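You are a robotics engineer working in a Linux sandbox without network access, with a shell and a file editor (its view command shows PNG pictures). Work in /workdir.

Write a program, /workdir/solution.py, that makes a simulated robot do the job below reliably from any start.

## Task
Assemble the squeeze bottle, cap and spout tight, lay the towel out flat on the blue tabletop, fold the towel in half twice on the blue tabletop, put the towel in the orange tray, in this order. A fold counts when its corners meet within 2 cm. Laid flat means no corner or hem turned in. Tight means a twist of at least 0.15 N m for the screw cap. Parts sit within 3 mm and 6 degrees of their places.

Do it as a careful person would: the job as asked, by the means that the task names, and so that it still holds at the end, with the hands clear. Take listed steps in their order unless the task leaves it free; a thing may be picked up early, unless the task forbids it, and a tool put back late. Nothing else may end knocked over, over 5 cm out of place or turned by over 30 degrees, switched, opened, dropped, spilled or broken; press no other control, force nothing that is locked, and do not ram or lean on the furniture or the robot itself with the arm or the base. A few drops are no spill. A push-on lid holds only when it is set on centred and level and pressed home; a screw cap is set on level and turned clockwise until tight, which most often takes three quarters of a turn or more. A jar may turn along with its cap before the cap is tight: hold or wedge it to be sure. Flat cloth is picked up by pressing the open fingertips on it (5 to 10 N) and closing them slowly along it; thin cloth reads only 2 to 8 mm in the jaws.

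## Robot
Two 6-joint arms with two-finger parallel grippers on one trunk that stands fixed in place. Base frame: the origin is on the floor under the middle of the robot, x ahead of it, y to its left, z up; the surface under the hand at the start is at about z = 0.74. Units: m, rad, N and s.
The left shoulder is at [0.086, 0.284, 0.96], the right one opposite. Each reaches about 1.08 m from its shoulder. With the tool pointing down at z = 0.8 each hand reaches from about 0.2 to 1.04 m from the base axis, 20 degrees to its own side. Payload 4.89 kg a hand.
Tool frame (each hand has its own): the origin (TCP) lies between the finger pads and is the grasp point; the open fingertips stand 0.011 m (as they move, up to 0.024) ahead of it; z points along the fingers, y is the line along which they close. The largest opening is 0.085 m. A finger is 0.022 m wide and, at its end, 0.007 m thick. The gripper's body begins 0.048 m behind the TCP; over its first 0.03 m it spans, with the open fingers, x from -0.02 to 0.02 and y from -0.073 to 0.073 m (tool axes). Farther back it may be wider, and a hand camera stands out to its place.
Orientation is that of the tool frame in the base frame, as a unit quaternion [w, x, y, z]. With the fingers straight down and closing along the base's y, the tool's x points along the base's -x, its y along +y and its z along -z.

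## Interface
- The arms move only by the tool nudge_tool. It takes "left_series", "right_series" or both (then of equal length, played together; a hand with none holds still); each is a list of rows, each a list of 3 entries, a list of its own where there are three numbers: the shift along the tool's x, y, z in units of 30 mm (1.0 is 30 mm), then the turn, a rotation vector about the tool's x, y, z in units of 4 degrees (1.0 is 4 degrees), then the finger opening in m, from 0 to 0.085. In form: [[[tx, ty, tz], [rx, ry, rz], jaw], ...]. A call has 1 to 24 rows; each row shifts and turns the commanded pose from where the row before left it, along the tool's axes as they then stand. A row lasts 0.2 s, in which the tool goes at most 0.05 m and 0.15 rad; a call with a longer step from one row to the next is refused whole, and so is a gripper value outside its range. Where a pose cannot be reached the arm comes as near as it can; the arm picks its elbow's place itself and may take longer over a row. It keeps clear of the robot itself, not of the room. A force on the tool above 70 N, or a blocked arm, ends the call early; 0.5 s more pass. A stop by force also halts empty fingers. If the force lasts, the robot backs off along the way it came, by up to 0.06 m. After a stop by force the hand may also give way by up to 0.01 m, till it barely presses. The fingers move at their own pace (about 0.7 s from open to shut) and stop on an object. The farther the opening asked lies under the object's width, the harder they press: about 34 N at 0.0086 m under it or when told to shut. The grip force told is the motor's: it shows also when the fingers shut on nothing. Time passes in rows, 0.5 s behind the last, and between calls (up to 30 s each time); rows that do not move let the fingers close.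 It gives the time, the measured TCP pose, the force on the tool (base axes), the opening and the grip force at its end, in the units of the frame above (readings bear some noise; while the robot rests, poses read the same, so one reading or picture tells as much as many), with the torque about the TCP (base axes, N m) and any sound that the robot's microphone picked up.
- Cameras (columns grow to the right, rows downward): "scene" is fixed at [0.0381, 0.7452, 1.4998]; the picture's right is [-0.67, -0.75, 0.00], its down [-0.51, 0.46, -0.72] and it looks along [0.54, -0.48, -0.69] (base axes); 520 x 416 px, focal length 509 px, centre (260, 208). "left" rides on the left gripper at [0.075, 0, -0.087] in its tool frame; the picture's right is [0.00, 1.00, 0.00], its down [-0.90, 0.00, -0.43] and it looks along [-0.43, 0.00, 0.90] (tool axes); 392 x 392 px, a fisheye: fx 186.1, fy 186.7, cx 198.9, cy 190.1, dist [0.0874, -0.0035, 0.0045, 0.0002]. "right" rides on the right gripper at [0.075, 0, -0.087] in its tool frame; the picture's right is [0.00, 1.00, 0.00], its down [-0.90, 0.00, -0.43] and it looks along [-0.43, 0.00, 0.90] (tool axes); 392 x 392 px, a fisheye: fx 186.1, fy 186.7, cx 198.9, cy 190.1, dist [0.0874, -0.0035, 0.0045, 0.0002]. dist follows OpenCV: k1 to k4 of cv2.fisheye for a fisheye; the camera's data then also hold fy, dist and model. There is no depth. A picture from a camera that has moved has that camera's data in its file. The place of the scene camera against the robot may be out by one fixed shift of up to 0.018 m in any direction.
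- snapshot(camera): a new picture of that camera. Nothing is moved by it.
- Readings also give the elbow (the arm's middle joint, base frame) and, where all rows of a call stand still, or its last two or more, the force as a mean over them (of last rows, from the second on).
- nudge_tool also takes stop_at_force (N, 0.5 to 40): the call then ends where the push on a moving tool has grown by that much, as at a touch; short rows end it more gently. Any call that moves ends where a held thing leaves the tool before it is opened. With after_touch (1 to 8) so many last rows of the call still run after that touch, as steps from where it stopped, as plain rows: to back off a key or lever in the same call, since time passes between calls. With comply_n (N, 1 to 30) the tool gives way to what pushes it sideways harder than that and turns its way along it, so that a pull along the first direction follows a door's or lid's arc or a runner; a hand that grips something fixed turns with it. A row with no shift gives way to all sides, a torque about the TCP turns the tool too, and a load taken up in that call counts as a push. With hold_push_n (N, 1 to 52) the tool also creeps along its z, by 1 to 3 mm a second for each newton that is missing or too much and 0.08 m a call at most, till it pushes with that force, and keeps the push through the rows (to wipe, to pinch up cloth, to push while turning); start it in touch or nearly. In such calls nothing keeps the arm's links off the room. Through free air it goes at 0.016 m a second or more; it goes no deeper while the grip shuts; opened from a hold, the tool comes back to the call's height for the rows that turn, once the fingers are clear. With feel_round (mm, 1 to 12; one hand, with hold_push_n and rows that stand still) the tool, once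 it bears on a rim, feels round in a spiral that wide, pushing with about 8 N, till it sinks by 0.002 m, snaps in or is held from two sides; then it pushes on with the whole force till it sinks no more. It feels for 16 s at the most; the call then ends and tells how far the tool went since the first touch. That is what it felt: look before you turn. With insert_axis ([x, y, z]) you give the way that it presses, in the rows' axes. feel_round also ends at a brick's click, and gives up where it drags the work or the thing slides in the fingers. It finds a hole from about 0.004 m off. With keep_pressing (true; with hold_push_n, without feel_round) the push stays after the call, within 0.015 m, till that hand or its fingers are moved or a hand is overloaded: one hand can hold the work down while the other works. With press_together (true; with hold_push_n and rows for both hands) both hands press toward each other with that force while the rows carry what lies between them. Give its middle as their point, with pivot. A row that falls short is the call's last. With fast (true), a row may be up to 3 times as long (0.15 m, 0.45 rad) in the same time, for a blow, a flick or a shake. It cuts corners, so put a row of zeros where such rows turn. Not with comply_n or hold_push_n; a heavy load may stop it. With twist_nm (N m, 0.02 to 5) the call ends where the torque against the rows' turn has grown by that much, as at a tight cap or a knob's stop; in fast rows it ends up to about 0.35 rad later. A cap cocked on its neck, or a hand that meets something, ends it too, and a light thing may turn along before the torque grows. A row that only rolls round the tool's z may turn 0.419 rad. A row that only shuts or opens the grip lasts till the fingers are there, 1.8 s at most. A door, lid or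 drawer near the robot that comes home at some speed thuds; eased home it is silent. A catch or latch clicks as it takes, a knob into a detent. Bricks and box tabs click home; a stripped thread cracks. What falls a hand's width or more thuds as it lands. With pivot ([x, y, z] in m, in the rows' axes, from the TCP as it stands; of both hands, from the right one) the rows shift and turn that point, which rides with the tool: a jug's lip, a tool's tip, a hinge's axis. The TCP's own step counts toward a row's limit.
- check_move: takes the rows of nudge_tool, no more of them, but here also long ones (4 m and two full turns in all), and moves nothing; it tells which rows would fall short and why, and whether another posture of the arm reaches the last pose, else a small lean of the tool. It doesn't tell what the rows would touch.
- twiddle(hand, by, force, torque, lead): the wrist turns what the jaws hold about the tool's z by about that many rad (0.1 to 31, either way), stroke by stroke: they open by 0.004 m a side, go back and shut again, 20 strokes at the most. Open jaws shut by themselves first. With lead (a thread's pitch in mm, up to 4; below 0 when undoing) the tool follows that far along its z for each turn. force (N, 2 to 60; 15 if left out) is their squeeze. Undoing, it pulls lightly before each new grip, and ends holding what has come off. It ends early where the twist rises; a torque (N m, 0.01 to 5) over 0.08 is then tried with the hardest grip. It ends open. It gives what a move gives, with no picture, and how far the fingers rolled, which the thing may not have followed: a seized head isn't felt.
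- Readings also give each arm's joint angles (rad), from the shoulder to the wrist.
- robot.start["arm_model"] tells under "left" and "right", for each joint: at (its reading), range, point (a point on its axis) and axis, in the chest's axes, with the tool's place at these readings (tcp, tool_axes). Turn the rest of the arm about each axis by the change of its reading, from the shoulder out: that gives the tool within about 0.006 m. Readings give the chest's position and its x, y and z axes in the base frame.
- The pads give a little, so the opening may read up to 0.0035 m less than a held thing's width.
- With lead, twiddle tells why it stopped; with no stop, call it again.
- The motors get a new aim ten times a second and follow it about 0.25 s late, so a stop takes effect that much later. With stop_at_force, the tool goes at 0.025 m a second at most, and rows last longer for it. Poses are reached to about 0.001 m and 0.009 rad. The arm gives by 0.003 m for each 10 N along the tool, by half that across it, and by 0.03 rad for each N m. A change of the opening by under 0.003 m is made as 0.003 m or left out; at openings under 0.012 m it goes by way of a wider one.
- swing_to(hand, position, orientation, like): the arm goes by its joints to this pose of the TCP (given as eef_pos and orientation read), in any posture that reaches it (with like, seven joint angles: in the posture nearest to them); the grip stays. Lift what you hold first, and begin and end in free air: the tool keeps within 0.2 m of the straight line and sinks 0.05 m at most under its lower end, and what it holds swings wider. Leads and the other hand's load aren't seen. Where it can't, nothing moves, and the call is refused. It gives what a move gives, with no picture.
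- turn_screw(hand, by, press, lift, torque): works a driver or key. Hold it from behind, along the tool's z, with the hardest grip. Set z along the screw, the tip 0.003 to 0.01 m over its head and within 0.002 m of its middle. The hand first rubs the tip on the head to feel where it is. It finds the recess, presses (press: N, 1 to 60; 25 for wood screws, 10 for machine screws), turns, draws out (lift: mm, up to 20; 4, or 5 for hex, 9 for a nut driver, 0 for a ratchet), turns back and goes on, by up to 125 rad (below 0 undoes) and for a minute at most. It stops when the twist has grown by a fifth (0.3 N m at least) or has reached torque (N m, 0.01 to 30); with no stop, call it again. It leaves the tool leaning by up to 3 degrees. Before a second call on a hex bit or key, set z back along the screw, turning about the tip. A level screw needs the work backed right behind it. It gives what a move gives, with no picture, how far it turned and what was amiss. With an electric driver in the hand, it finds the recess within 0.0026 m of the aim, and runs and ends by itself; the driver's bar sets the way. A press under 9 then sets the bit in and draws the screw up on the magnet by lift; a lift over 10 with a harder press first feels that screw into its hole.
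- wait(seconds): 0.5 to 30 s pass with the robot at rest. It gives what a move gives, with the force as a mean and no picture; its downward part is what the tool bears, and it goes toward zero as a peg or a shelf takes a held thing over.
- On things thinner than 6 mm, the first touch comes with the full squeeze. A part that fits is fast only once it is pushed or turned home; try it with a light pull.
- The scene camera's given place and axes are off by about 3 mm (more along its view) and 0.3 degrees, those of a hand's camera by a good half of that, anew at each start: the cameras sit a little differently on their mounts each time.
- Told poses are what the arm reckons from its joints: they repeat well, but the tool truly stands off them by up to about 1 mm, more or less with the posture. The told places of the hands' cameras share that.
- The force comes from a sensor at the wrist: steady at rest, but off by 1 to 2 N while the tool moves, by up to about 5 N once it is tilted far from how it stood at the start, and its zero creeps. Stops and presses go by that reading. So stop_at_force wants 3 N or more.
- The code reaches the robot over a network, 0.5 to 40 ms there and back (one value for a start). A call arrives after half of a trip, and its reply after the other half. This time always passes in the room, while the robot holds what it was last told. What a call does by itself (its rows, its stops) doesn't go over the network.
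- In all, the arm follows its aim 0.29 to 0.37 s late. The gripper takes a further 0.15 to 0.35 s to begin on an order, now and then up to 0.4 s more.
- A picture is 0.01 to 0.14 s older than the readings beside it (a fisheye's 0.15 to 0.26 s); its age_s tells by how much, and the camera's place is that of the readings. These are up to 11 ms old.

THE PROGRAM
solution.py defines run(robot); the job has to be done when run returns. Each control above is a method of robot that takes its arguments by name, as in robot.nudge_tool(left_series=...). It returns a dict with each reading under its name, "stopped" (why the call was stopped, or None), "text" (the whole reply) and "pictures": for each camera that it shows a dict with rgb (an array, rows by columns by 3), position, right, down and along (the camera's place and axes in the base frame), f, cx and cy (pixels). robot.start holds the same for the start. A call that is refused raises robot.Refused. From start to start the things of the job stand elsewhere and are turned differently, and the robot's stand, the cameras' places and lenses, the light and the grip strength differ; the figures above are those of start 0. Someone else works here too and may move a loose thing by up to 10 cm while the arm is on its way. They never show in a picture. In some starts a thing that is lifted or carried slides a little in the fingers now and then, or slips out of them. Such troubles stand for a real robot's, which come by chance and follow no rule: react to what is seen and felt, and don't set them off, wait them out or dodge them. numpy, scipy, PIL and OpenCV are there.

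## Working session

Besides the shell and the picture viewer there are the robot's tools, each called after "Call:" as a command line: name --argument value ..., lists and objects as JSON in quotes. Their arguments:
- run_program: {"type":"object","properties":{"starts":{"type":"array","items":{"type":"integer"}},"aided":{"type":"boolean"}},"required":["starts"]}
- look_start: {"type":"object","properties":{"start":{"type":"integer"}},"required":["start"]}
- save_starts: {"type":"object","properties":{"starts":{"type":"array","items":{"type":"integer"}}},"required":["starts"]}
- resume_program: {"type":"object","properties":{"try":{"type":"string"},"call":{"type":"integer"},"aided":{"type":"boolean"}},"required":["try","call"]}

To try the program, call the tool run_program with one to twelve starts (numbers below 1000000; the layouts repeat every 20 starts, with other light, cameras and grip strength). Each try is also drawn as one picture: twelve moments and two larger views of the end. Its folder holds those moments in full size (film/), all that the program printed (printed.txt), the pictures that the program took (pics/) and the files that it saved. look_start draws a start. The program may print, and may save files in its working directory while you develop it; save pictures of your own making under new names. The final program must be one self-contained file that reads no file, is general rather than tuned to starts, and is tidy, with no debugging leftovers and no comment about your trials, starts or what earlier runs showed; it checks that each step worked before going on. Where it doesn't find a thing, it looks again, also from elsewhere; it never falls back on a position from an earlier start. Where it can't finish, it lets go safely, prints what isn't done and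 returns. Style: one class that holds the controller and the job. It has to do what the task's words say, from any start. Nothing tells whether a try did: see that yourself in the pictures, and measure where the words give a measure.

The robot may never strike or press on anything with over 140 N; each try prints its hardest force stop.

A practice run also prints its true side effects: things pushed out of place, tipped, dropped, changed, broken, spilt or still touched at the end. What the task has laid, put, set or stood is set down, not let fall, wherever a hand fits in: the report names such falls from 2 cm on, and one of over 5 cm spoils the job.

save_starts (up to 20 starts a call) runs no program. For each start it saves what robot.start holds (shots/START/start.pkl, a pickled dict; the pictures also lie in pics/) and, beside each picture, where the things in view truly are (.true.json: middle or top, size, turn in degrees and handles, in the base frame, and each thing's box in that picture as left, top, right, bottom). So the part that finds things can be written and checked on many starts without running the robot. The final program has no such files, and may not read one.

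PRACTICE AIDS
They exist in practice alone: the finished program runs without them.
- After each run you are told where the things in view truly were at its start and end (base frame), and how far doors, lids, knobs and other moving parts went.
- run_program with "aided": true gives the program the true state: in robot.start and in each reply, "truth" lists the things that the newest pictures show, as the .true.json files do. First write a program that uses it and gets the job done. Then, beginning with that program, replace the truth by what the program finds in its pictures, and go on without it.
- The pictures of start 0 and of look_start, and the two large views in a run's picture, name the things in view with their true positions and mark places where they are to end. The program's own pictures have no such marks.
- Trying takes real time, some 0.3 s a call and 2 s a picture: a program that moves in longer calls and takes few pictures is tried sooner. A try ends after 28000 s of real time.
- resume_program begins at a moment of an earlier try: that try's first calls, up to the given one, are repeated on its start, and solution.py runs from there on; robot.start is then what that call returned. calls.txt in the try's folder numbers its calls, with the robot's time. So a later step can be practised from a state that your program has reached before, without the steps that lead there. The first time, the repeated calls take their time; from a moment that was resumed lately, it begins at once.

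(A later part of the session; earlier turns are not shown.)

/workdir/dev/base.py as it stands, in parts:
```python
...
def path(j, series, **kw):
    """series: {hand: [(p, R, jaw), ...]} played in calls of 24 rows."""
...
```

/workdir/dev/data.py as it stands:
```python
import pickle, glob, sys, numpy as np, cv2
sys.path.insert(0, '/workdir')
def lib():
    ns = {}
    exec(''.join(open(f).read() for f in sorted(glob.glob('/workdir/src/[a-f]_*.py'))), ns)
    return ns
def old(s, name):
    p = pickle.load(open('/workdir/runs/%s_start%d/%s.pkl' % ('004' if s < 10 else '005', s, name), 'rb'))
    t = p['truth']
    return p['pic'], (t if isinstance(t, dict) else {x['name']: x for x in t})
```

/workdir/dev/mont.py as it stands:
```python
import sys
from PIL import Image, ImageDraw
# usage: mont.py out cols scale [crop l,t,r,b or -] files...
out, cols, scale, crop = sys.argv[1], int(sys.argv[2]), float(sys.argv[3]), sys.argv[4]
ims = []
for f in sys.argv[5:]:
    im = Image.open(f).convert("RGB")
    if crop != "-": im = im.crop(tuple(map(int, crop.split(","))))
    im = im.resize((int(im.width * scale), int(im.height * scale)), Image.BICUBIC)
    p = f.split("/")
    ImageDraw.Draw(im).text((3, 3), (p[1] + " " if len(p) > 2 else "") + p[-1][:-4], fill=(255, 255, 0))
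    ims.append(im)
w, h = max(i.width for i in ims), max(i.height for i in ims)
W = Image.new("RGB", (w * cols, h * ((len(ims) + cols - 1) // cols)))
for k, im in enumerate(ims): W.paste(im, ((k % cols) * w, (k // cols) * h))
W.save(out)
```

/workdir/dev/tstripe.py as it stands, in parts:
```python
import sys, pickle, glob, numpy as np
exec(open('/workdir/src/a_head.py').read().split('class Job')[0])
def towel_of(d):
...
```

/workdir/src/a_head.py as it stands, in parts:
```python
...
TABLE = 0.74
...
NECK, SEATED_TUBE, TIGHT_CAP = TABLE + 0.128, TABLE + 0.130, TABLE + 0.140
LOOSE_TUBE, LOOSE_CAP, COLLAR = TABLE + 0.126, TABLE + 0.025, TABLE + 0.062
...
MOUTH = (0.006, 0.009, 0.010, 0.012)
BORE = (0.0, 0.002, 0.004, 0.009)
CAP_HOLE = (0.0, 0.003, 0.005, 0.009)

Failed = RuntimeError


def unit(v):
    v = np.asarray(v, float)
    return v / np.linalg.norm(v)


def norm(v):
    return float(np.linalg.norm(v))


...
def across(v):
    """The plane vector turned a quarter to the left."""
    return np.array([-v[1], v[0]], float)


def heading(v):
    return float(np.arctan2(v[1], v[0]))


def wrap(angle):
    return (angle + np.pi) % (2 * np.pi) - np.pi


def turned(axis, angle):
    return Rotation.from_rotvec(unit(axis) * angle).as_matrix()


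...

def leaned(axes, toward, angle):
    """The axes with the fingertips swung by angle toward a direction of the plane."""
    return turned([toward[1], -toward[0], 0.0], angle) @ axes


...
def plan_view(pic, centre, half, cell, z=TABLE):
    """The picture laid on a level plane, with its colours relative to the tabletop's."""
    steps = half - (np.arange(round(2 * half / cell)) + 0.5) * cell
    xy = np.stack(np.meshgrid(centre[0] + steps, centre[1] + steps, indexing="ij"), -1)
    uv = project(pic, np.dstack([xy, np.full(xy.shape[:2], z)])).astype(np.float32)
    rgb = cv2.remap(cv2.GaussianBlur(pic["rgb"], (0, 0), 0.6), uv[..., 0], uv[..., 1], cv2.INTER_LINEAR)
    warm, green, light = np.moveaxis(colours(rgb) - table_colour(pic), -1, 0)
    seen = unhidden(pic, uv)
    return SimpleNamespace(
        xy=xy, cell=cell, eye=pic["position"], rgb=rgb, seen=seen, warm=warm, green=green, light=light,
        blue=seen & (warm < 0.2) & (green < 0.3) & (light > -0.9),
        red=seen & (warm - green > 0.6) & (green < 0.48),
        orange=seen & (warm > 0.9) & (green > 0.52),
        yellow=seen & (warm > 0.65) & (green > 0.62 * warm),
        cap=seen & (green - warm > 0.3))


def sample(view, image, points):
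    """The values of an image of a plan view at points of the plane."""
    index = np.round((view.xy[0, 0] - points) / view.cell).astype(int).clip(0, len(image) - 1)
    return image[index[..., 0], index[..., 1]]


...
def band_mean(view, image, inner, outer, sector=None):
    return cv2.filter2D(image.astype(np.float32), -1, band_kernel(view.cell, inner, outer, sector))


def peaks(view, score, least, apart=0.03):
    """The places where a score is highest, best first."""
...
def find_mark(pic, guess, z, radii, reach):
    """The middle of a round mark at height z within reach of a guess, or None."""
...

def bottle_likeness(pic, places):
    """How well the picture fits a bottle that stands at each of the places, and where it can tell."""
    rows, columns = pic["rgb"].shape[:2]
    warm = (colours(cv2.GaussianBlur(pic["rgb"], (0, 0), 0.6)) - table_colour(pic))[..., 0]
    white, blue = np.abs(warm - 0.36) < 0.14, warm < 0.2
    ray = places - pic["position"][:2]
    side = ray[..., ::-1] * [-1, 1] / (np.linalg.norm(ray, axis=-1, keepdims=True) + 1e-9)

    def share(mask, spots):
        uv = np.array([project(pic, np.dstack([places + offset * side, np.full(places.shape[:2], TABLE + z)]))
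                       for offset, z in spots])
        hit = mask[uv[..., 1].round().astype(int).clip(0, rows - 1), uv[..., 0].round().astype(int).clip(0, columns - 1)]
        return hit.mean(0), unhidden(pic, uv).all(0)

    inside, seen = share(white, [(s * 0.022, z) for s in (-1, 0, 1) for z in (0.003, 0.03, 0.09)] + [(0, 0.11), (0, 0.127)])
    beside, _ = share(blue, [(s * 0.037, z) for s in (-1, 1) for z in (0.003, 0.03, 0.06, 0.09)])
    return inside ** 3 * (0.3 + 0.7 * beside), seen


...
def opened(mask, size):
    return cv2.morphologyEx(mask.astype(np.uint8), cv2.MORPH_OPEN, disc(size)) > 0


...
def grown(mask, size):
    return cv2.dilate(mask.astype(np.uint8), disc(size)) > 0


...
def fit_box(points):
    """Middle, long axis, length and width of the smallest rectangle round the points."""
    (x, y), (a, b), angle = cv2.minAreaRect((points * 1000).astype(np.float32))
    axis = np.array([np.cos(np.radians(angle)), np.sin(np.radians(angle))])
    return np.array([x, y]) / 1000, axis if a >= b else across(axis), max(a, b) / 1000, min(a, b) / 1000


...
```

Call:
run_program --starts '[0,3,6,9,12,17]' --aided true

```text
start 0: the program ran to its end; ended at 101 s after 59 calls; force stops 0; side effects: none; picture: runs/045_start0/film.png
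truly, at the start (base frame, m): squeeze bottle middle [0.739, 0.541, 0.804], turned -37.0 degrees; dip tube middle [0.734, 0.434, 0.806], turned -59.0 degrees; screw cap middle [0.469, 0.439, 0.752], turned -122.0 degrees; spout middle [0.759, 0.385, 0.806], turned -59.0 degrees; towel middle [0.65, 0.091, 0.76], its own corners [[0.599, 0.023, 0.741], [0.655, -0.021, 0.743], [0.639, 0.209, 0.741], [0.576, 0.231, 0.741]], 28% lying open; blue tabletop top [0.72, 0.05, 0.74], turned 90.0 degrees; tray top [0.61, -0.315, 0.744], turned -90.0 degrees; dip tube holder middle [0.747, 0.413, 0.765], turned -59.0 degrees
truly, at the end (base frame, m): squeeze bottle middle [0.739, 0.541, 0.804], turned -37.0 degrees; dip tube middle [0.583, 0.255, 0.747], turned 159.0 degrees; screw cap middle [0.545, 0.464, 0.752], turned -173.0 degrees; spout middle [0.628, 0.233, 0.745], turned -118.0 degrees; towel middle [0.65, 0.091, 0.76], its own corners [[0.599, 0.023, 0.741], [0.655, -0.021, 0.743], [0.639, 0.209, 0.741], [0.576, 0.231, 0.741]], 28% lying open; blue tabletop top [0.72, 0.05, 0.74], turned 90.0 degrees; dip tube holder middle [0.746, 0.413, 0.765], turned -59.0 degrees; orange tray middle [0.61, -0.315, 0.757], turned -90.0 degrees; squeeze bottle leaflet middle [0.947, 0.279, 0.873], turned -86.0 degrees; lens tissues carton middle [0.84, 0.64, 0.757], turned -93.0 degrees

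start 3: the program ran to its end; ended at 103 s after 59 calls; force stops 0; side effects: none; picture: runs/045_start3/film.png
truly, at the start (base frame, m): squeeze bottle middle [0.677, 0.298, 0.804], turned -96.0 degrees; dip tube middle [0.717, 0.455, 0.806], turned -117.0 degrees; screw cap middle [0.815, 0.508, 0.752], turned 92.0 degrees; spout middle [0.688, 0.408, 0.806], turned -117.0 degrees; towel middle [0.629, 0.038, 0.758], its own corners [[0.582, -0.04, 0.741], [0.655, -0.084, 0.741], [0.624, 0.163, 0.741], [0.553, 0.177, 0.741]], 27% lying open; blue tabletop top [0.72, 0.05, 0.74], turned 90.0 degrees; tray top [0.61, -0.315, 0.744], turned -90.0 degrees; dip tube holder middle [0.706, 0.433, 0.765], turned -117.0 degrees; orange tray middle [0.61, -0.315, 0.757], turned -90.0 degrees
truly, at the end (base frame, m): squeeze bottle middle [0.677, 0.298, 0.804], turned -96.0 degrees; dip tube middle [0.495, 0.466, 0.747], turned 123.0 degrees; screw cap middle [0.815, 0.509, 0.752], turned 88.0 degrees; spout middle [0.651, 0.504, 0.745], turned 110.0 degrees; towel middle [0.629, 0.038, 0.758], its own corners [[0.582, -0.04, 0.741], [0.655, -0.084, 0.741], [0.624, 0.163, 0.741], [0.553, 0.177, 0.741]], 27% lying open; blue tabletop top [0.72, 0.05, 0.74], turned 90.0 degrees; tray top [0.61, -0.315, 0.744], turned -90.0 degrees; dip tube holder middle [0.705, 0.433, 0.765], turned -118.0 degrees; squeeze bottle leaflet middle [0.895, 0.217, 0.873], turned -91.0 degrees; lens tissues carton middle [0.84, 0.64, 0.757], turned -93.0 degrees; wash powder carton middle [0.98, 0.65, 0.82], turned -96.0 degrees; orange tray middle [0.61, -0.315, 0.757], turned -90.0 degrees

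start 6: the program ran to its end; ended at 99 s after 55 calls; force stops 0; side effects: none; picture: runs/045_start6/film.png
truly, at the start (base frame, m): squeeze bottle middle [0.474, 0.227, 0.804], turned 119.0 degrees; dip tube middle [0.753, 0.202, 0.806], turned -101.0 degrees; screw cap middle [0.584, 0.212, 0.752], turned -165.0 degrees; spout middle [0.738, 0.15, 0.806], turned -101.0 degrees; towel middle [0.701, -0.038, 0.757], its own corners [[0.656, -0.115, 0.741], [0.723, -0.16, 0.741], [0.671, 0.067, 0.741], [0.623, 0.131, 0.741]], 30% lying open; blue tabletop top [0.72, -0.1, 0.74], turned 90.0 degrees; tray top [0.61, -0.465, 0.744], turned -90.0 degrees; dip tube holder middle [0.748, 0.179, 0.765], turned -101.0 degrees
truly, at the end (base frame, m): squeeze bottle middle [0.474, 0.227, 0.804], turned 118.0 degrees; dip tube middle [0.497, 0.312, 0.747], turned 112.0 degrees; screw cap middle [0.608, 0.209, 0.752], turned -159.0 degrees; spout middle [0.594, 0.295, 0.745], turned -11.0 degrees; towel middle [0.701, -0.038, 0.757], its own corners [[0.656, -0.115, 0.741], [0.723, -0.16, 0.741], [0.671, 0.067, 0.741], [0.623, 0.131, 0.741]], 30% lying open; blue tabletop top [0.72, -0.1, 0.74], turned 90.0 degrees; tray top [0.61, -0.465, 0.744], turned -90.0 degrees; dip tube holder middle [0.748, 0.179, 0.765], turned -101.0 degrees; squeeze bottle leaflet middle [0.921, 0.172, 0.873], turned -88.0 degrees; orange tray middle [0.61, -0.465, 0.757], turned -90.0 degrees

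start 9: the program ran to its end; ended at 109 s after 62 calls; force stops 0; side effects: none; picture: runs/045_start9/film.png
truly, at the start (base frame, m): squeeze bottle middle [0.759, 0.513, 0.804], turned 81.0 degrees; dip tube middle [0.654, 0.391, 0.806], turned -110.0 degrees; screw cap middle [0.613, 0.284, 0.752], turned 175.0 degrees; spout middle [0.632, 0.342, 0.806], turned -110.0 degrees; towel middle [0.557, 0.077, 0.758], its own corners [[0.477, 0.046, 0.741], [0.526, -0.022, 0.741], [0.611, 0.195, 0.741], [0.507, 0.22, 0.741]], 28% lying open; blue tabletop top [0.67, 0.05, 0.74], turned 90.0 degrees; tray top [0.56, -0.315, 0.744], turned -90.0 degrees; dip tube holder middle [0.646, 0.369, 0.765], turned -110.0 degrees
truly, at the end (base frame, m): squeeze bottle middle [0.759, 0.513, 0.804], turned 81.0 degrees; dip tube middle [0.524, 0.309, 0.747], turned -127.0 degrees; screw cap middle [0.482, 0.451, 0.752], turned -93.0 degrees; spout middle [0.761, 0.215, 0.745], turned -175.0 degrees; towel middle [0.557, 0.077, 0.758], its own corners [[0.477, 0.046, 0.741], [0.526, -0.022, 0.741], [0.611, 0.195, 0.741], [0.507, 0.22, 0.741]], 28% lying open; blue tabletop top [0.67, 0.05, 0.74], turned 90.0 degrees; tray top [0.56, -0.315, 0.744], turned -90.0 degrees; dip tube holder middle [0.646, 0.369, 0.765], turned -110.0 degrees; orange tray middle [0.56, -0.315, 0.757], turned -90.0 degrees; squeeze bottle leaflet middle [0.877, 0.236, 0.873], turned -100.0 degrees; lens tissues carton middle [0.79, 0.64, 0.757], turned -93.0 degrees

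start 12: the program ran to its end; ended at 104 s after 61 calls; force stops 0; side effects: none; picture: runs/045_start12/film.png
truly, at the start (base frame, m): squeeze bottle middle [0.69, 0.318, 0.804], turned -126.0 degrees; dip tube middle [0.871, 0.258, 0.806], turned -72.0 degrees; screw cap middle [0.824, 0.367, 0.752], turned -108.0 degrees; spout middle [0.884, 0.205, 0.806], turned -72.0 degrees; towel middle [0.685, 0.089, 0.757], its own corners [[0.644, 0.021, 0.741], [0.694, -0.031, 0.743], [0.704, 0.226, 0.741], [0.571, 0.205, 0.741]], 30% lying open; blue tabletop top [0.82, 0.0, 0.74], turned 90.0 degrees; tray top [0.71, -0.365, 0.744], turned -90.0 degrees; orange tray middle [0.71, -0.365, 0.757], turned -90.0 degrees
truly, at the end (base frame, m): squeeze bottle middle [0.69, 0.317, 0.804], turned -126.0 degrees; dip tube middle [0.765, 0.468, 0.747], turned 98.0 degrees; screw cap middle [0.699, 0.498, 0.752], turned 23.0 degrees; spout middle [0.606, 0.318, 0.745], turned -7.0 degrees; towel middle [0.685, 0.089, 0.757], its own corners [[0.644, 0.021, 0.741], [0.694, -0.031, 0.743], [0.704, 0.226, 0.741], [0.571, 0.205, 0.741]], 30% lying open; blue tabletop top [0.82, 0.0, 0.74], turned 90.0 degrees; tray top [0.71, -0.365, 0.744], turned -90.0 degrees; dip tube holder middle [0.878, 0.235, 0.765], turned -72.0 degrees; lens tissues carton middle [0.94, 0.59, 0.757], turned -93.0 degrees; wash powder carton middle [1.08, 0.6, 0.82], turned -96.0 degrees; squeeze bottle leaflet middle [1.06, 0.18, 0.873], turned -90.0 degrees

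start 17: the program ran to its end; ended at 97 s after 57 calls; force stops 0; side effects: none; picture: runs/045_start17/film.png
truly, at the start (base frame, m): squeeze bottle middle [0.404, 0.158, 0.804], turned -83.0 degrees; dip tube middle [0.75, 0.197, 0.806], turned -86.0 degrees; screw cap middle [0.536, 0.298, 0.752], turned -101.0 degrees; spout middle [0.749, 0.142, 0.806], turned -86.0 degrees; towel middle [0.577, -0.051, 0.756], its own corners [[0.504, -0.088, 0.741], [0.537, -0.158, 0.746], [0.626, 0.059, 0.741], [0.597, 0.099, 0.741]], 26% lying open; blue tabletop top [0.67, -0.1, 0.74], turned 90.0 degrees; tray top [0.56, -0.465, 0.744], turned -90.0 degrees; orange tray middle [0.56, -0.465, 0.757], turned -90.0 degrees; dip tube holder middle [0.751, 0.173, 0.765], turned -86.0 degrees; lens tissues carton middle [0.79, 0.49, 0.757], turned -93.0 degrees; washed small beaker middle [0.928, -0.27, 0.776], turned -99.0 degrees
truly, at the end (base frame, m): squeeze bottle middle [0.403, 0.158, 0.804], turned -84.0 degrees; dip tube middle [0.455, 0.16, 0.747], turned -35.0 degrees; screw cap middle [0.483, 0.291, 0.752], turned -121.0 degrees; spout middle [0.672, 0.175, 0.745], turned 40.0 degrees; towel middle [0.577, -0.051, 0.756], its own corners [[0.504, -0.088, 0.741], [0.537, -0.158, 0.746], [0.626, 0.059, 0.741], [0.597, 0.099, 0.741]], 26% lying open; blue tabletop top [0.67, -0.1, 0.74], turned 90.0 degrees; tray top [0.56, -0.465, 0.744], turned -90.0 degrees; dip tube holder middle [0.751, 0.173, 0.765], turned -86.0 degrees; orange tray middle [0.56, -0.465, 0.757], turned -90.0 degrees; squeeze bottle leaflet middle [0.907, 0.15, 0.873], turned -91.0 degrees; lens tissues carton middle [0.79, 0.49, 0.757], turned -93.0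 degrees
```

```bash
cd /workdir; grep -hE "^(spout|dip tube|screw cap|fail|EXC)" runs/045_start*/log.txt | sed -E "s/'name.*'centre'//; s/'size'.*'yaw'//; s/'box.*//" ; python3 dev/mont.py tmp/a.png 6 0.75 - runs/045_start*/c0*.png
```

```text
spout {: [0.628, 0.233, 0.745], : -118.0, 'tilt': 90, 'foot_top_z': [0.736, 0.754]}
dip tube {: [0.583, 0.255, 0.747], : 159.0, 'tilt': 86, 'foot_top_z': [0.726, 0.768]}
screw cap {: [0.545, 0.464, 0.752], : -173.0, 'tilt': 0, 'foot_top_z': [0.74, 0.765]}
spout {: [0.606, 0.318, 0.745], : -7.0, 'tilt': 90, 'foot_top_z': [0.736, 0.754]}
dip tube {: [0.765, 0.468, 0.747], : 98.0, 'tilt': 86, 'foot_top_z': [0.726, 0.768]}
screw cap {: [0.699, 0.498, 0.752], : 23.0, 'tilt': 180, 'foot_top_z': [0.74, 0.765]}
spout {: [0.672, 0.175, 0.745], : 40.0, 'tilt': 90, 'foot_top_z': [0.736, 0.754]}
dip tube {: [0.455, 0.16, 0.747], : -35.0, 'tilt': 86, 'foot_top_z': [0.726, 0.768]}
screw cap {: [0.483, 0.291, 0.752], : -121.0, 'tilt': 0, 'foot_top_z': [0.74, 0.765]}
fail screw cap stopped in row 6 (left hand): the held thing left the tool; the commanded pose is now the measured one
spout {: [0.651, 0.504, 0.745], : 110.0, 'tilt': 90, 'foot_top_z': [0.736, 0.754]}
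dip tube {: [0.495, 0.466, 0.747], : 123.0, 'tilt': 86, 'foot_top_z': [0.729, 0.766]}
screw cap {: [0.815, 0.509, 0.752], : 88.0, 'tilt': 0, 'foot_top_z': [0.74, 0.765]}
spout {: [0.594, 0.295, 0.745], : -11.0, 'tilt': 90, 'foot_top_z': [0.736, 0.754]}
dip tube {: [0.497, 0.312, 0.747], : 112.0, 'tilt': 86, 'foot_top_z': [0.726, 0.768]}
screw cap {: [0.608, 0.209, 0.752], : -159.0, 'tilt': 0, 'foot_top_z': [0.74, 0.765]}
spout {: [0.761, 0.215, 0.745], : -175.0, 'tilt': 90, 'foot_top_z': [0.736, 0.754]}
dip tube {: [0.524, 0.309, 0.747], : -127.0, 'tilt': 86, 'foot_top_z': [0.726, 0.768]}
screw cap {: [0.482, 0.451, 0.752], : -93.0, 'tilt': 0, 'foot_top_z': [0.74, 0.765]}
```

View /workdir/tmp/a.png

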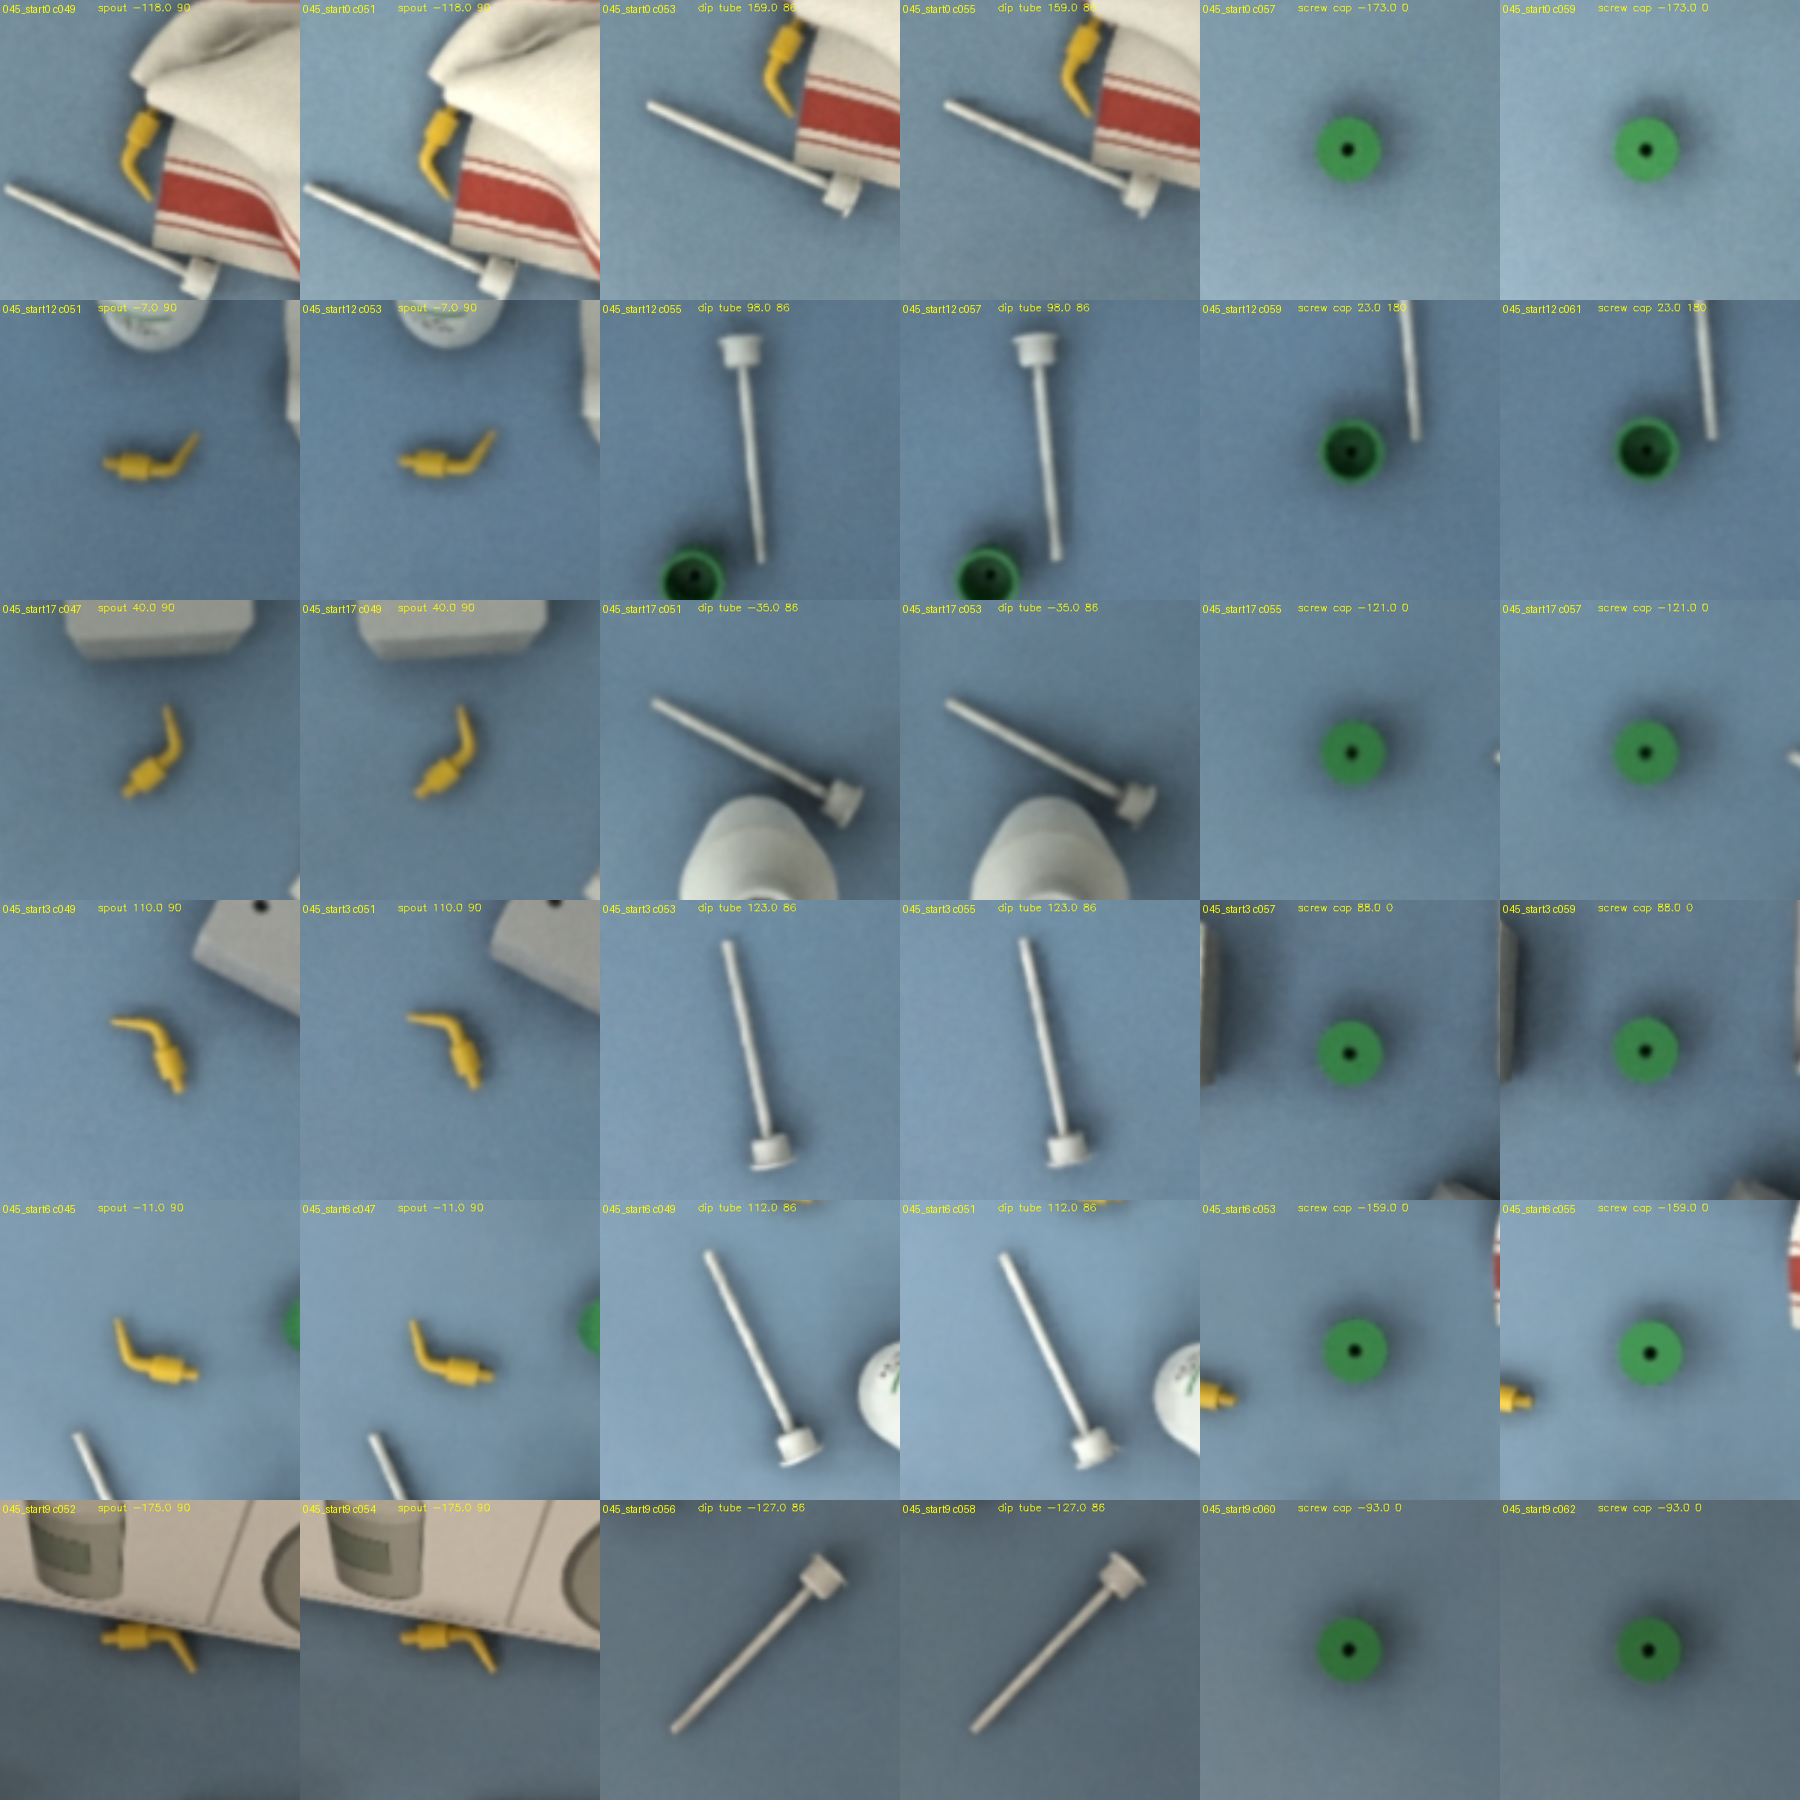

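```bash
cd /workdir
sed -n '/^\(8[89]\|9[0-9]\|10[0-9]\) /p' runs/019_start6/trace.txt | cut -c1-260; grep -h twiddle runs/019_start6/trace.txt | cut -c150-600;  sed -n '/^\(4[0-9]\|5[01]\) /p' runs/019_start6/trace.txt | cut -c1-200; ls runs/019_start6/*.pkl | tr '\n' ' '; cat dev/tsurvey.py
```

```text
88 nudge_tool t=205.0 {} | l [0.7404, 0.1581, 0.8186] F[0.1, -0.2, -0.4] T[0.02, 0.01, 0.01] w0.0128 []
89 nudge_tool t=206.7 {} | l [0.7405, 0.1583, 0.8393] F[-0.1, -0.2, -0.8] T[0.02, 0.01, -0.01] w0.0128 []
90 nudge_tool t=211.8 {} | l [0.4383, 0.2082, 0.9803] F[0.6, -0.2, -0.5] T[0.03, 0.08, 0.01] w0.0128 []
92 nudge_tool t=213.2 {} | l [0.4225, 0.2109, 0.9238] F[-0.1, -0.3, 0.1] T[0.04, 0.0, 0.02] w0.0128 []
93 wait t=214.2 {'seconds': 0.5} | l [0.4225, 0.2109, 0.9239] F[-0.2, -0.5, 0.1] T[0.07, -0.01, 0.01] w0.0128 | r [0.4183, 0.2022, 0.8039] F[1.0, 1.6, 1.6] T[-0.34, 0.26, -0.01] w0.0556 []
94 nudge_tool t=215.2 {} | l [0.4224, 0.2094, 0.9239] F[0.4, -0.2, 0.2] T[0.02, 0.08, 0.0] w0.0128 []
95 nudge_tool t=217.2 {'stop_at_force': 4} | l [0.4229, 0.2099, 0.9154] F[-0.5, 0.1, 0.8] T[0.06, -0.02, 0.01] w0.0128 ["stopped in row 7 (left hand): the force on the tool changed by as much as was asked; the commanded pose now lies on the row's line, as far 
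96 nudge_tool t=219.0 {'hold_push_n': 8} | l [0.423, 0.21, 0.9133] F[0.2, 0.9, 2.0] T[0.05, -0.02, 0.0] w0.0128 []
97 nudge_tool t=220.9 {'hold_push_n': 16} | l [0.4234, 0.21, 0.9077] F[-1.3, 1.0, 13.1] T[0.13, 0.05, -0.01] w0.0128 ['heard: snap']
98 nudge_tool t=222.8 {'hold_push_n': 24} | l [0.4229, 0.21, 0.9039] F[0.1, 1.2, 19.1] T[0.12, -0.02, 0.0] w0.0128 []
99 nudge_tool t=224.3 {} | l [0.4229, 0.2101, 0.9044] F[0.7, 0.4, 0.9] T[0.05, -0.05, 0.01] w0.0128 []
100 nudge_tool t=225.7 {} | l [0.4223, 0.2093, 0.9042] F[-0.1, -0.3, 0.0] T[0.05, 0.0, 0.01] w0.0283 []
101 nudge_tool t=227.0 {} | l [0.4225, 0.2098, 0.9699] F[0.3, -0.4, -0.8] T[0.04, 0.05, -0.01] w0.0283 []
102 nudge_tool t=229.3 {} | r [0.4185, 0.2022, 0.8036] F[0.8, 1.9, 1.6] T[-0.34, 0.23, -0.04] w0.0853 []
103 nudge_tool t=232.4 {} | r [0.3831, 0.141, 0.9528] F[1.2, 1.7, 1.0] T[-0.27, 0.23, 0.0] w0.0853 []
104 nudge_tool t=236.4 {} | r [0.4011, -0.5189, 1.0393] F[0.5, 0.7, -0.1] T[-0.14, 0.08, 0.01] w0.0853 []
 0.0] w0.0496 ['fingers rolled: 12.2', 'strokes: 7', 'stopped: the twist at the wrist rose to the torque asked for']
40 nudge_tool t=62.5 {} | l [0.753, 0.2021, 0.8852] F[-0.1, 0.0, 0.1] T[0.0, -0.01, 0.02] w0.0231 []
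41 nudge_tool t=65.1 {} | l [0.7535, 0.2015, 1.033] F[0.1, 0.4, -0.8] T[-0.07, 0.01, -0.01] w0.0231 []
42 nudge_tool t=68.4 {} | l [0.4525, 0.2111, 1.0315] F[0.4, 0.1, -0.4] T[-0.01, 0.06, 0.0] w0.0231 []
44 nudge_tool t=69.6 {} | l [0.422, 0.2095, 1.0177] F[0.7, 0.2, 0.3] T[-0.04, 0.1, 0.01] w0.0231 []
45 wait t=70.6 {'seconds': 0.5} | l [0.422, 0.2096, 1.0178] F[0.5, 0.2, 0.3] T[-0.03, 0.07, 0.02] w0.0231 | r [0.3998, -0.5198, 1.0403] F[0.8, 0.1, 0.2] T[-0.02, 0.11, 0.01] w0.0853 []
46 nudge_tool t=75.5 {'stop_at_force': 3} | l [0.4225, 0.2095, 0.9132] F[0.1, 0.4, 0.2] T[-0.06, 0.03, 0.01] w0.0231 []
47 nudge_tool t=76.3 {} | l [0.4216, 0.2103, 0.9082] F[0.0, 0.2, -0.1] T[-0.04, 0.0, 0.02] w0.0231 []
48 wait t=77.3 {'seconds': 0.5} | l [0.4216, 0.2103, 0.9083] F[0.0, 0.0, 0.2] T[0.0, 0.01, 0.02] w0.0231 | r [0.3998, -0.5199, 1.0403] F[1.1, 0.0, -0.1] T[-0.01, 0.15, 0.0] w0.0853 []
49 nudge_tool t=78.4 {} | l [0.4221, 0.2095, 0.907] F[-0.2, 0.2, 0.1] T[-0.03, -0.02, 0.01] w0.0231 []
50 nudge_tool t=81.1 {'stop_at_force': 4} | l [0.4225, 0.2098, 0.8917] F[-0.4, 0.2, 0.7] T[-0.01, -0.05, 0.01] w0.0231 ["stopped in row 11 (left hand): the force on the tool changed by as much as was 
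51 nudge_tool t=82.7 {} | l [0.4225, 0.2098, 0.8917] F[-0.3, -0.1, 0.1] T[0.01, -0.02, 0.02] w0.0393 []
runs/019_start6/p002.pkl runs/019_start6/p003.pkl runs/019_start6/p005.pkl runs/019_start6/p006.pkl runs/019_start6/p008.pkl runs/019_start6/p009.pkl runs/019_start6/p012.pkl runs/019_start6/p014.pkl runs/019_start6/p026.pkl runs/019_start6/p028.pkl runs/019_start6/p030.pkl runs/019_start6/p032.pkl runs/019_start6/p034.pkl runs/019_start6/p036.pkl runs/019_start6/p043.pkl runs/019_start6/p054.pkl runs/019_start6/p056.pkl runs/019_start6/p066.pkl runs/019_start6/p071.pkl runs/019_start6/p082.pkl runs/019_start6/p091.pkl runs/019_start6/p105.pkl import sys; sys.path.insert(0,'/workdir/dev')
from data import *
L=lib(); globals().update(L)
scores=[]
op=L['peaks']
def pk(view,score,least,apart=0.03):
    f=op(view,score,least,apart); scores.append([round(float(score[np.linalg.norm(view.xy-p,axis=-1)<1e-6][0]),2) for p in f]); return f
L['peaks']=pk
for d in sys.argv[1:]:
    P=[pickle.load(open(f,'rb')) for f in sorted(glob.glob(d+'/p0*.pkl'))[:6]]
    T=P[-1]['truth']; j=Job.__new__(Job); j.places={}; scores.clear()
    j.read_table([p['pic'] for p in P])
    out=[]
    for (k,n),sc in zip((('cap','screw cap'),('spout','spout'),('bottle','squeeze bottle')),scores):
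        out.append('%s %s'%(k,[(int(norm(p-T[n]['centre'][:2])*1000),s) for p,s in zip(j.leads[k],sc)]))
    print(d[5:],*out)
    cv2.imwrite(d+'/things.png',j.map.things.astype(np.uint8)*255)
```

```bash
cd /workdir; cp -r src tmp/src_1120; cat dev/data.py; python3 - <<'E'
import re
p='src/a_head.py'; s=open(p).read()
s=s.replace('''Failed = RuntimeError
''','''# Parts that lie on their side, about the point where they are gripped, with x toward their upper end: their colour, their width,
# the height and slope of their axis, the way to their foot, and their outline as bars (from, to, half width).
LYING = {
    "bottle": SimpleNamespace(colour="white", size=0.056, rest=0.028, slope=0.0, foot=0.075,
                              bars=[((-0.075, 0), (0.022, 0), 0.028), ((0, 0), (0.035, 0), 0.02), ((0, 0), (0.053, 0), 0.012)]),
    "tube": SimpleNamespace(colour="white", size=0.0236, rest=0.0124, slope=0.075, foot=0.125,
                            bars=[((-0.125, 0), (-0.01, 0), 0.003), ((-0.019, 0), (-0.005, 0), 0.01)]),
    "cap": SimpleNamespace(colour="cap", size=0.0328, rest=0.0165, slope=0.0, foot=0.0125, bars=[((-0.0125, 0), (0.0125, 0), 0.0165)]),
    "spout": SimpleNamespace(colour="yellow", size=0.0127, rest=0.0065, slope=0.0, foot=0.022,
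                             bars=[((-0.022, 0), (0.016, 0), 0.0033), ((-0.012, 0), (0.002, 0), 0.0065), ((0.015, 0), (0.027, 0.02), 0.0025)])}

# Where the hand needs room on the table, about the TCP and with the camera at -x.
HAND = np.array([[0, 0.035], [0, -0.035], [0, 0.06], [0, -0.06], [-0.05, 0], [-0.075, 0.015], [-0.075, -0.015], [-0.095, 0]])

Failed = RuntimeError
''')
s=s.replace('''        red=seen &''','''        white=seen & (np.abs(warm - 0.36) < 0.14) & (light > -0.5),
        red=seen &''')
s=s.replace('''def wrap(angle):''','''def toward(angle):
    return np.array([np.cos(angle), np.sin(angle)])


def wrap(angle):''')
s=s.replace('''def leaned(axes, toward, angle):
    """The axes with the fingertips swung by angle toward a direction of the plane."""
    return turned([toward[1], -toward[0], 0.0], angle) @ axes''','''def leaned(axes, way, angle):
    """The axes with the fingertips swung by angle toward a direction of the plane."""
    return turned([way[1], -way[0], 0.0], angle) @ axes''')
s=s.replace("axis = np.array([np.cos(np.radians(angle)), np.sin(np.radians(angle))])","axis = toward(np.radians(angle))")
s=s.replace('''def bottle_likeness(''','''def find_top(pic, guess):
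    """The middle of the standing bottle near a guess and how many parts are on it, or None."""
    view = plan_view(pic, guess, 0.05, 0.0005, TIGHT_CAP)
    capped = band_mean(view, view.cap | view.yellow, 0.0, 0.016)
    if capped.max() > 0.85 and band_mean(view, view.yellow, 0.0, 0.016)[capped > 0.85].min() > 0.12:
        return view.xy[capped > capped.max() - 0.03].mean(0), 3
    for parts, z, radii in ((2, TIGHT_CAP, CAP_HOLE), (1, SEATED_TUBE, BORE), (0, NECK, MOUTH)):
        place = find_mark(pic, guess, z, radii, 0.03)
        if place is not None:
            return place, parts
    return None


def outline_points(part, step):
    """Points that fill a lying part's outline, and points of a band round it."""
    steps = np.arange(-0.14, 0.07, step) + step / 3
    points = np.stack(np.meshgrid(steps, step * np.arange(-round(0.04 / step), round(0.04 / step) + 1)), -1).reshape(-1, 2)
    beyond = []
    for start, end, half in part.bars:
        offset, along = points - np.add(start, end) / 2, np.subtract(end, start)
        beyond.append(np.maximum(np.abs(offset @ unit(along)) - norm(along) / 2, np.abs(offset @ across(unit(along))) - half))
    beyond = np.min(beyond, axis=0)
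    return points[beyond < 0], points[(beyond > step / 2) & (beyond < step * 1.5 + 0.001)]


def fit_outline(view, shown, part, places, angles, step):
    """For each place, how well the part's outline fits what is shown there at best, and its axes in that fit."""
    body, band = (points[::1 + len(points) * len(places) // 150000] for points in outline_points(part, step))
    frames = np.array([[toward(a), side * across(toward(a))] for a in angles for side in (1, -1)])
    scores = np.array([sample(view, shown, places[:, None] + body @ f).mean(1)
                       * (1 - sample(view, shown, places[:, None] + band @ f).mean(1)) for f in frames])
    return scores.max(0), frames[scores.argmax(0)]


def likely_places(view, shown, part):
    """The places where a lying part may be, best first."""
    near = (band_mean(view, shown, 0.0, 0.01) > 0.1) & (band_mean(view, shown, part.size, part.size + 0.01) < 0.6)
    near[::2] = near[:, ::2] = False
    score = np.zeros(near.shape)
    if near.any():
        score[near] = fit_outline(view, shown, part, view.xy[near], np.radians(np.arange(0, 360, 4)), 0.003)[0]
    return peaks(view, score, 0.2)


def find_lying(pic, part, guess):
    """A part that lies near a guess: its place, the way to its upper end, the points it covers and the room round it; or None."""
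    view = plan_view(pic, guess, 0.18, 0.001, TABLE + part.rest * 0.8)
    mask = getattr(view, part.colour)
    shown = cv2.GaussianBlur(mask.astype(np.float32), (0, 0), 1.0)
    place, angle = guess, 0.0
    for reach, grain, sweep, turn in ((0.024, 0.003, 180, 4), (0.003, 0.0005, 5, 1)):
        steps = np.arange(-reach, reach + 1e-6, grain)
        places = place + np.stack(np.meshgrid(steps, steps), -1).reshape(-1, 2)
        scores, frames = fit_outline(view, shown, part, places, angle + np.radians(np.arange(-sweep, sweep, turn)), max(grain, 0.001))
        place, frame = places[scores.argmax()], frames[scores.argmax()]
        angle = heading(frame[0])
    if scores.max() < 0.45:
        return None
    own = np.zeros(mask.shape, bool)
    own[tuple(np.round((view.xy[0, 0] - place - outline_points(part, 0.001)[0] @ frame) / view.cell).astype(int).clip(0, len(own) - 1).T)] = True
    free = ~opened(view.seen & (view.warm > 0.2) & ~grown(own, 11), 3)
    return SimpleNamespace(place=place, up=frame[0], points=view.xy[mask & grown(own, 9)], view=view, score=scores.max(),
                           room=cv2.distanceTransform(free.astype(np.uint8), cv2.DIST_L2, 5) * view.cell)


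def clearest_grip(found):
    """The middle, yaw and width of the grip on a lying part that keeps the hand clearest of other things."""
    centre, options = found.points.mean(0), []
    for spot in found.points[::1 + len(found.points) // 60]:
        for yaw in np.radians(np.arange(-165, 181, 15)):
            frame = np.array([toward(yaw), across(toward(yaw))])
            x, y = ((found.points - spot) @ frame.T).T
            y = y[np.abs(x) < 0.012]
            middle, width = spot + frame[1] * (y.max() + y.min()) / 2, np.ptp(y)
            fingers = np.array([(a, s * (width / 2 + b)) for a in (-0.009, 0, 0.009) for s in (-1, 1) for b in (0.005, 0.01)])
            cost = (20 * (0.004 - sample(found.view, found.room, middle + fingers @ frame)).clip(0).sum()
                    + (0.03 - sample(found.view, found.room, middle + HAND @ frame)).clip(0).sum()
                    + 2 * width + 10 * (width > 0.066) + 1.5 * norm(middle - centre) + 0.005 * abs(yaw))
            options.append((cost, middle, yaw, width))
    return min(options, key=lambda option: option[0])[1:]


def bottle_likeness(''')
open(p,'w').write(s)
E
cat > dev/tlying.py <<'E'
import sys,time; sys.path.insert(0,'/workdir/dev')
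from data import *
L=lib(); globals().update(L)
N={"spout":"spout","tube":"dip tube","cap":"screw cap"}
tiles=[]
for d in sorted(glob.glob('runs/045_start*')):
    P=[pickle.load(open(f,'rb')) for f in sorted(glob.glob(d+'/p0*.pkl'))]
    T=P[-1]['truth']; pics=[p['pic'] for p in P[6:9]]
    for k,(name,n) in enumerate(N.items()):
        part=LYING[name]; t0=time.time()
        views=[plan_view(pic,(0.7,0.0),0.85,0.0025,TABLE+part.rest*.8) for pic in pics]
        shown=np.sum([getattr(v,part.colour) for v in views],axis=0)/(np.sum([v.seen for v in views],axis=0)+.2)
        leads=likely_places(views[0],shown,part); c=np.array(T[n]['centre'][:2])
        out=[int(norm(p-c)*1000) for p in leads]; t1=time.time()
        for p in P[9+2*k:11+2*k]:
            g=min(leads,key=lambda p:norm(p-c)) if leads else c
            f=find_lying(p['pic'],part,g)
            if f is None: out.append(None); continue
            m,yaw,w=clearest_grip(f)
            out.append((round(float(f.score),2),(f.place*1000).round(1).tolist(),round(np.degrees(heading(f.up))),round(float(sample(f.view,f.room,f.place)),3)))
            v=plan_view(p['pic'],f.place,.05,.0004,TABLE+part.rest*.8); o=v.rgb[...,::-1].copy()
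            px=lambda q:(int((v.xy[0,0,1]-q[1])/v.cell),int((v.xy[0,0,0]-q[0])/v.cell))
            side=np.sign(((f.points-f.place)@across(f.up)).mean())
            fr=np.array([f.up,side*across(f.up)])
            for a,b,h in part.bars:
                a,b=np.array(a),np.array(b); nn=across(unit(b-a))*h
                cv2.polylines(o,[np.array([px(f.place+q@fr) for q in (a+nn,b+nn,b-nn,a-nn)])],True,(0,0,255))
            fr=np.array([toward(yaw),across(toward(yaw))])
            for s in (-1,1): cv2.polylines(o,[np.array([px(m+np.array([a,s*(w/2+b)])@fr) for a,b in ((-.011,.004),(.011,.004),(.011,.011),(-.011,.011))])],True,(255,0,0))
            cv2.line(o,px(m),px(m-.03*fr[0]),(255,0,0))
            if p is P[9+2*k]: tiles.append(o)
        print(d[9:],name,T[n]['yaw'],T[n]['tilt'],out,round(t1-t0,1),round(time.time()-t1,1))
    print('   cap mark',[find_mark(p['pic'],np.array(T['screw cap']['centre'][:2]),LOOSE_CAP,CAP_HOLE,.03) is not None for p in P[13:15]])
while len(tiles)%6: tiles.append(tiles[0]*0)
cv2.imwrite('tmp/a.png',np.vstack([np.hstack(tiles[i:i+6]) for i in range(0,len(tiles),6)]))
E
python3 dev/tlying.py
```

```text
import pickle, glob, sys, numpy as np, cv2
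sys.path.insert(0, '/workdir')
def lib():
    ns = {}
    exec(''.join(open(f).read() for f in sorted(glob.glob('/workdir/src/[a-f]_*.py'))), ns)
    return ns
def old(s, name):
    p = pickle.load(open('/workdir/runs/%s_start%d/%s.pkl' % ('004' if s < 10 else '005', s, name), 'rb'))
    t = p['truth']
    return p['pic'], (t if isinstance(t, dict) else {x['name']: x for x in t})
start0 spout -118.0 90 [8, 346, 330, (0.65, [633.7, 239.2], 155, 0.016), (0.63, [634.2, 239.7], 155, 0.014)] 0.4 0.6
start0 tube 159.0 86 [69, 768, 477, (0.7, [554.7, 194.2], -115, 0.012), (0.7, [554.7, 195.2], -115, 0.012)] 1.3 0.8
start0 cap -173.0 0 [2, 737, 497, (0.69, [544.2, 463.2], 57, 0.161), (0.7, [543.8, 463.2], 55, 0.16)] 0.4 0.7
   cap mark [True, True]
start12 spout -7.0 90 [10, 541, (0.68, [596.7, 321.2], -96, 0.063), (0.68, [598.2, 323.2], -96, 0.064)] 0.2 0.6
start12 tube 98.0 86 [66, 401, 902, (0.79, [829.7, 473.2], 5, 0.085), (0.78, [830.8, 476.7], 6, 0.084)] 1.6 0.9
start12 cap 23.0 180 [3, (0.71, [696.2, 495.7], 23, 0.031), (0.7, [699.7, 500.7], -109, 0.033)] 0.2 0.7
   cap mark [False, False]
start17 spout 40.0 90 [11, 288, 308, (0.67, [662.2, 172.2], -50, 0.06), (0.66, [661.8, 175.3], -49, 0.061)] 0.3 0.6
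start17 tube -35.0 86 [60, 145, 233, (0.78, [421.7, 100.2], -118, 0.028), (0.74, [421.2, 103.7], -118, 0.029)] 1.4 0.8
start17 cap -121.0 0 [1, 469, 507, (0.7, [483.2, 291.2], -125, 0.076), (0.7, [482.7, 294.2], -121, 0.077)] 0.3 0.7
   cap mark [True, True]
start3 spout 110.0 90 [7, 538, 506, (0.67, [648.7, 494.7], 20, 0.051), (0.67, [651.7, 497.2], 21, 0.051)] 0.3 0.6
start3 tube 123.0 86 [69, 518, 497, (0.8, [428.7, 451.8], -168, 0.064), (0.81, [430.7, 453.8], -168, 0.065)] 1.4 0.8
start3 cap 88.0 0 [4, 456, 428, (0.69, [811.2, 508.2], 15, 0.072), (0.68, [815.7, 512.2], -116, 0.068)] 0.3 0.7
   cap mark [True, True]
start6 spout -11.0 90 [8, 461, 435, (0.69, [584.8, 291.2], 77, 0.054), (0.71, [583.7, 293.2], 77, 0.054)] 0.3 0.6
start6 tube 112.0 86 [68, 215, 320, (0.82, [435.2, 281.2], -155, 0.039), (0.82, [434.2, 283.8], -155, 0.039)] 1.4 0.8
start6 cap -159.0 0 [7, 332, 370, (0.69, [608.7, 207.2], -121, 0.064), (0.69, [607.7, 210.2], -125, 0.063)] 0.3 0.7
   cap mark [True, True]
start9 spout -175.0 90 [5, 165, 138, (0.62, [769.2, 218.7], -87, 0.011), (0.64, [769.2, 218.7], -87, 0.011)] 0.3 0.5
start9 tube -127.0 86 [67, 949, 599, (0.81, [571.2, 262.2], -44, 0.048), (0.8, [571.7, 262.2], -44, 0.047)] 1.3 0.8
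start9 cap -93.0 0 [4, 473, 501, (0.69, [480.2, 450.2], 22, 0.096), (0.69, [480.2, 452.2], -25, 0.099)] 0.3 0.7
   cap mark [True, True]
```

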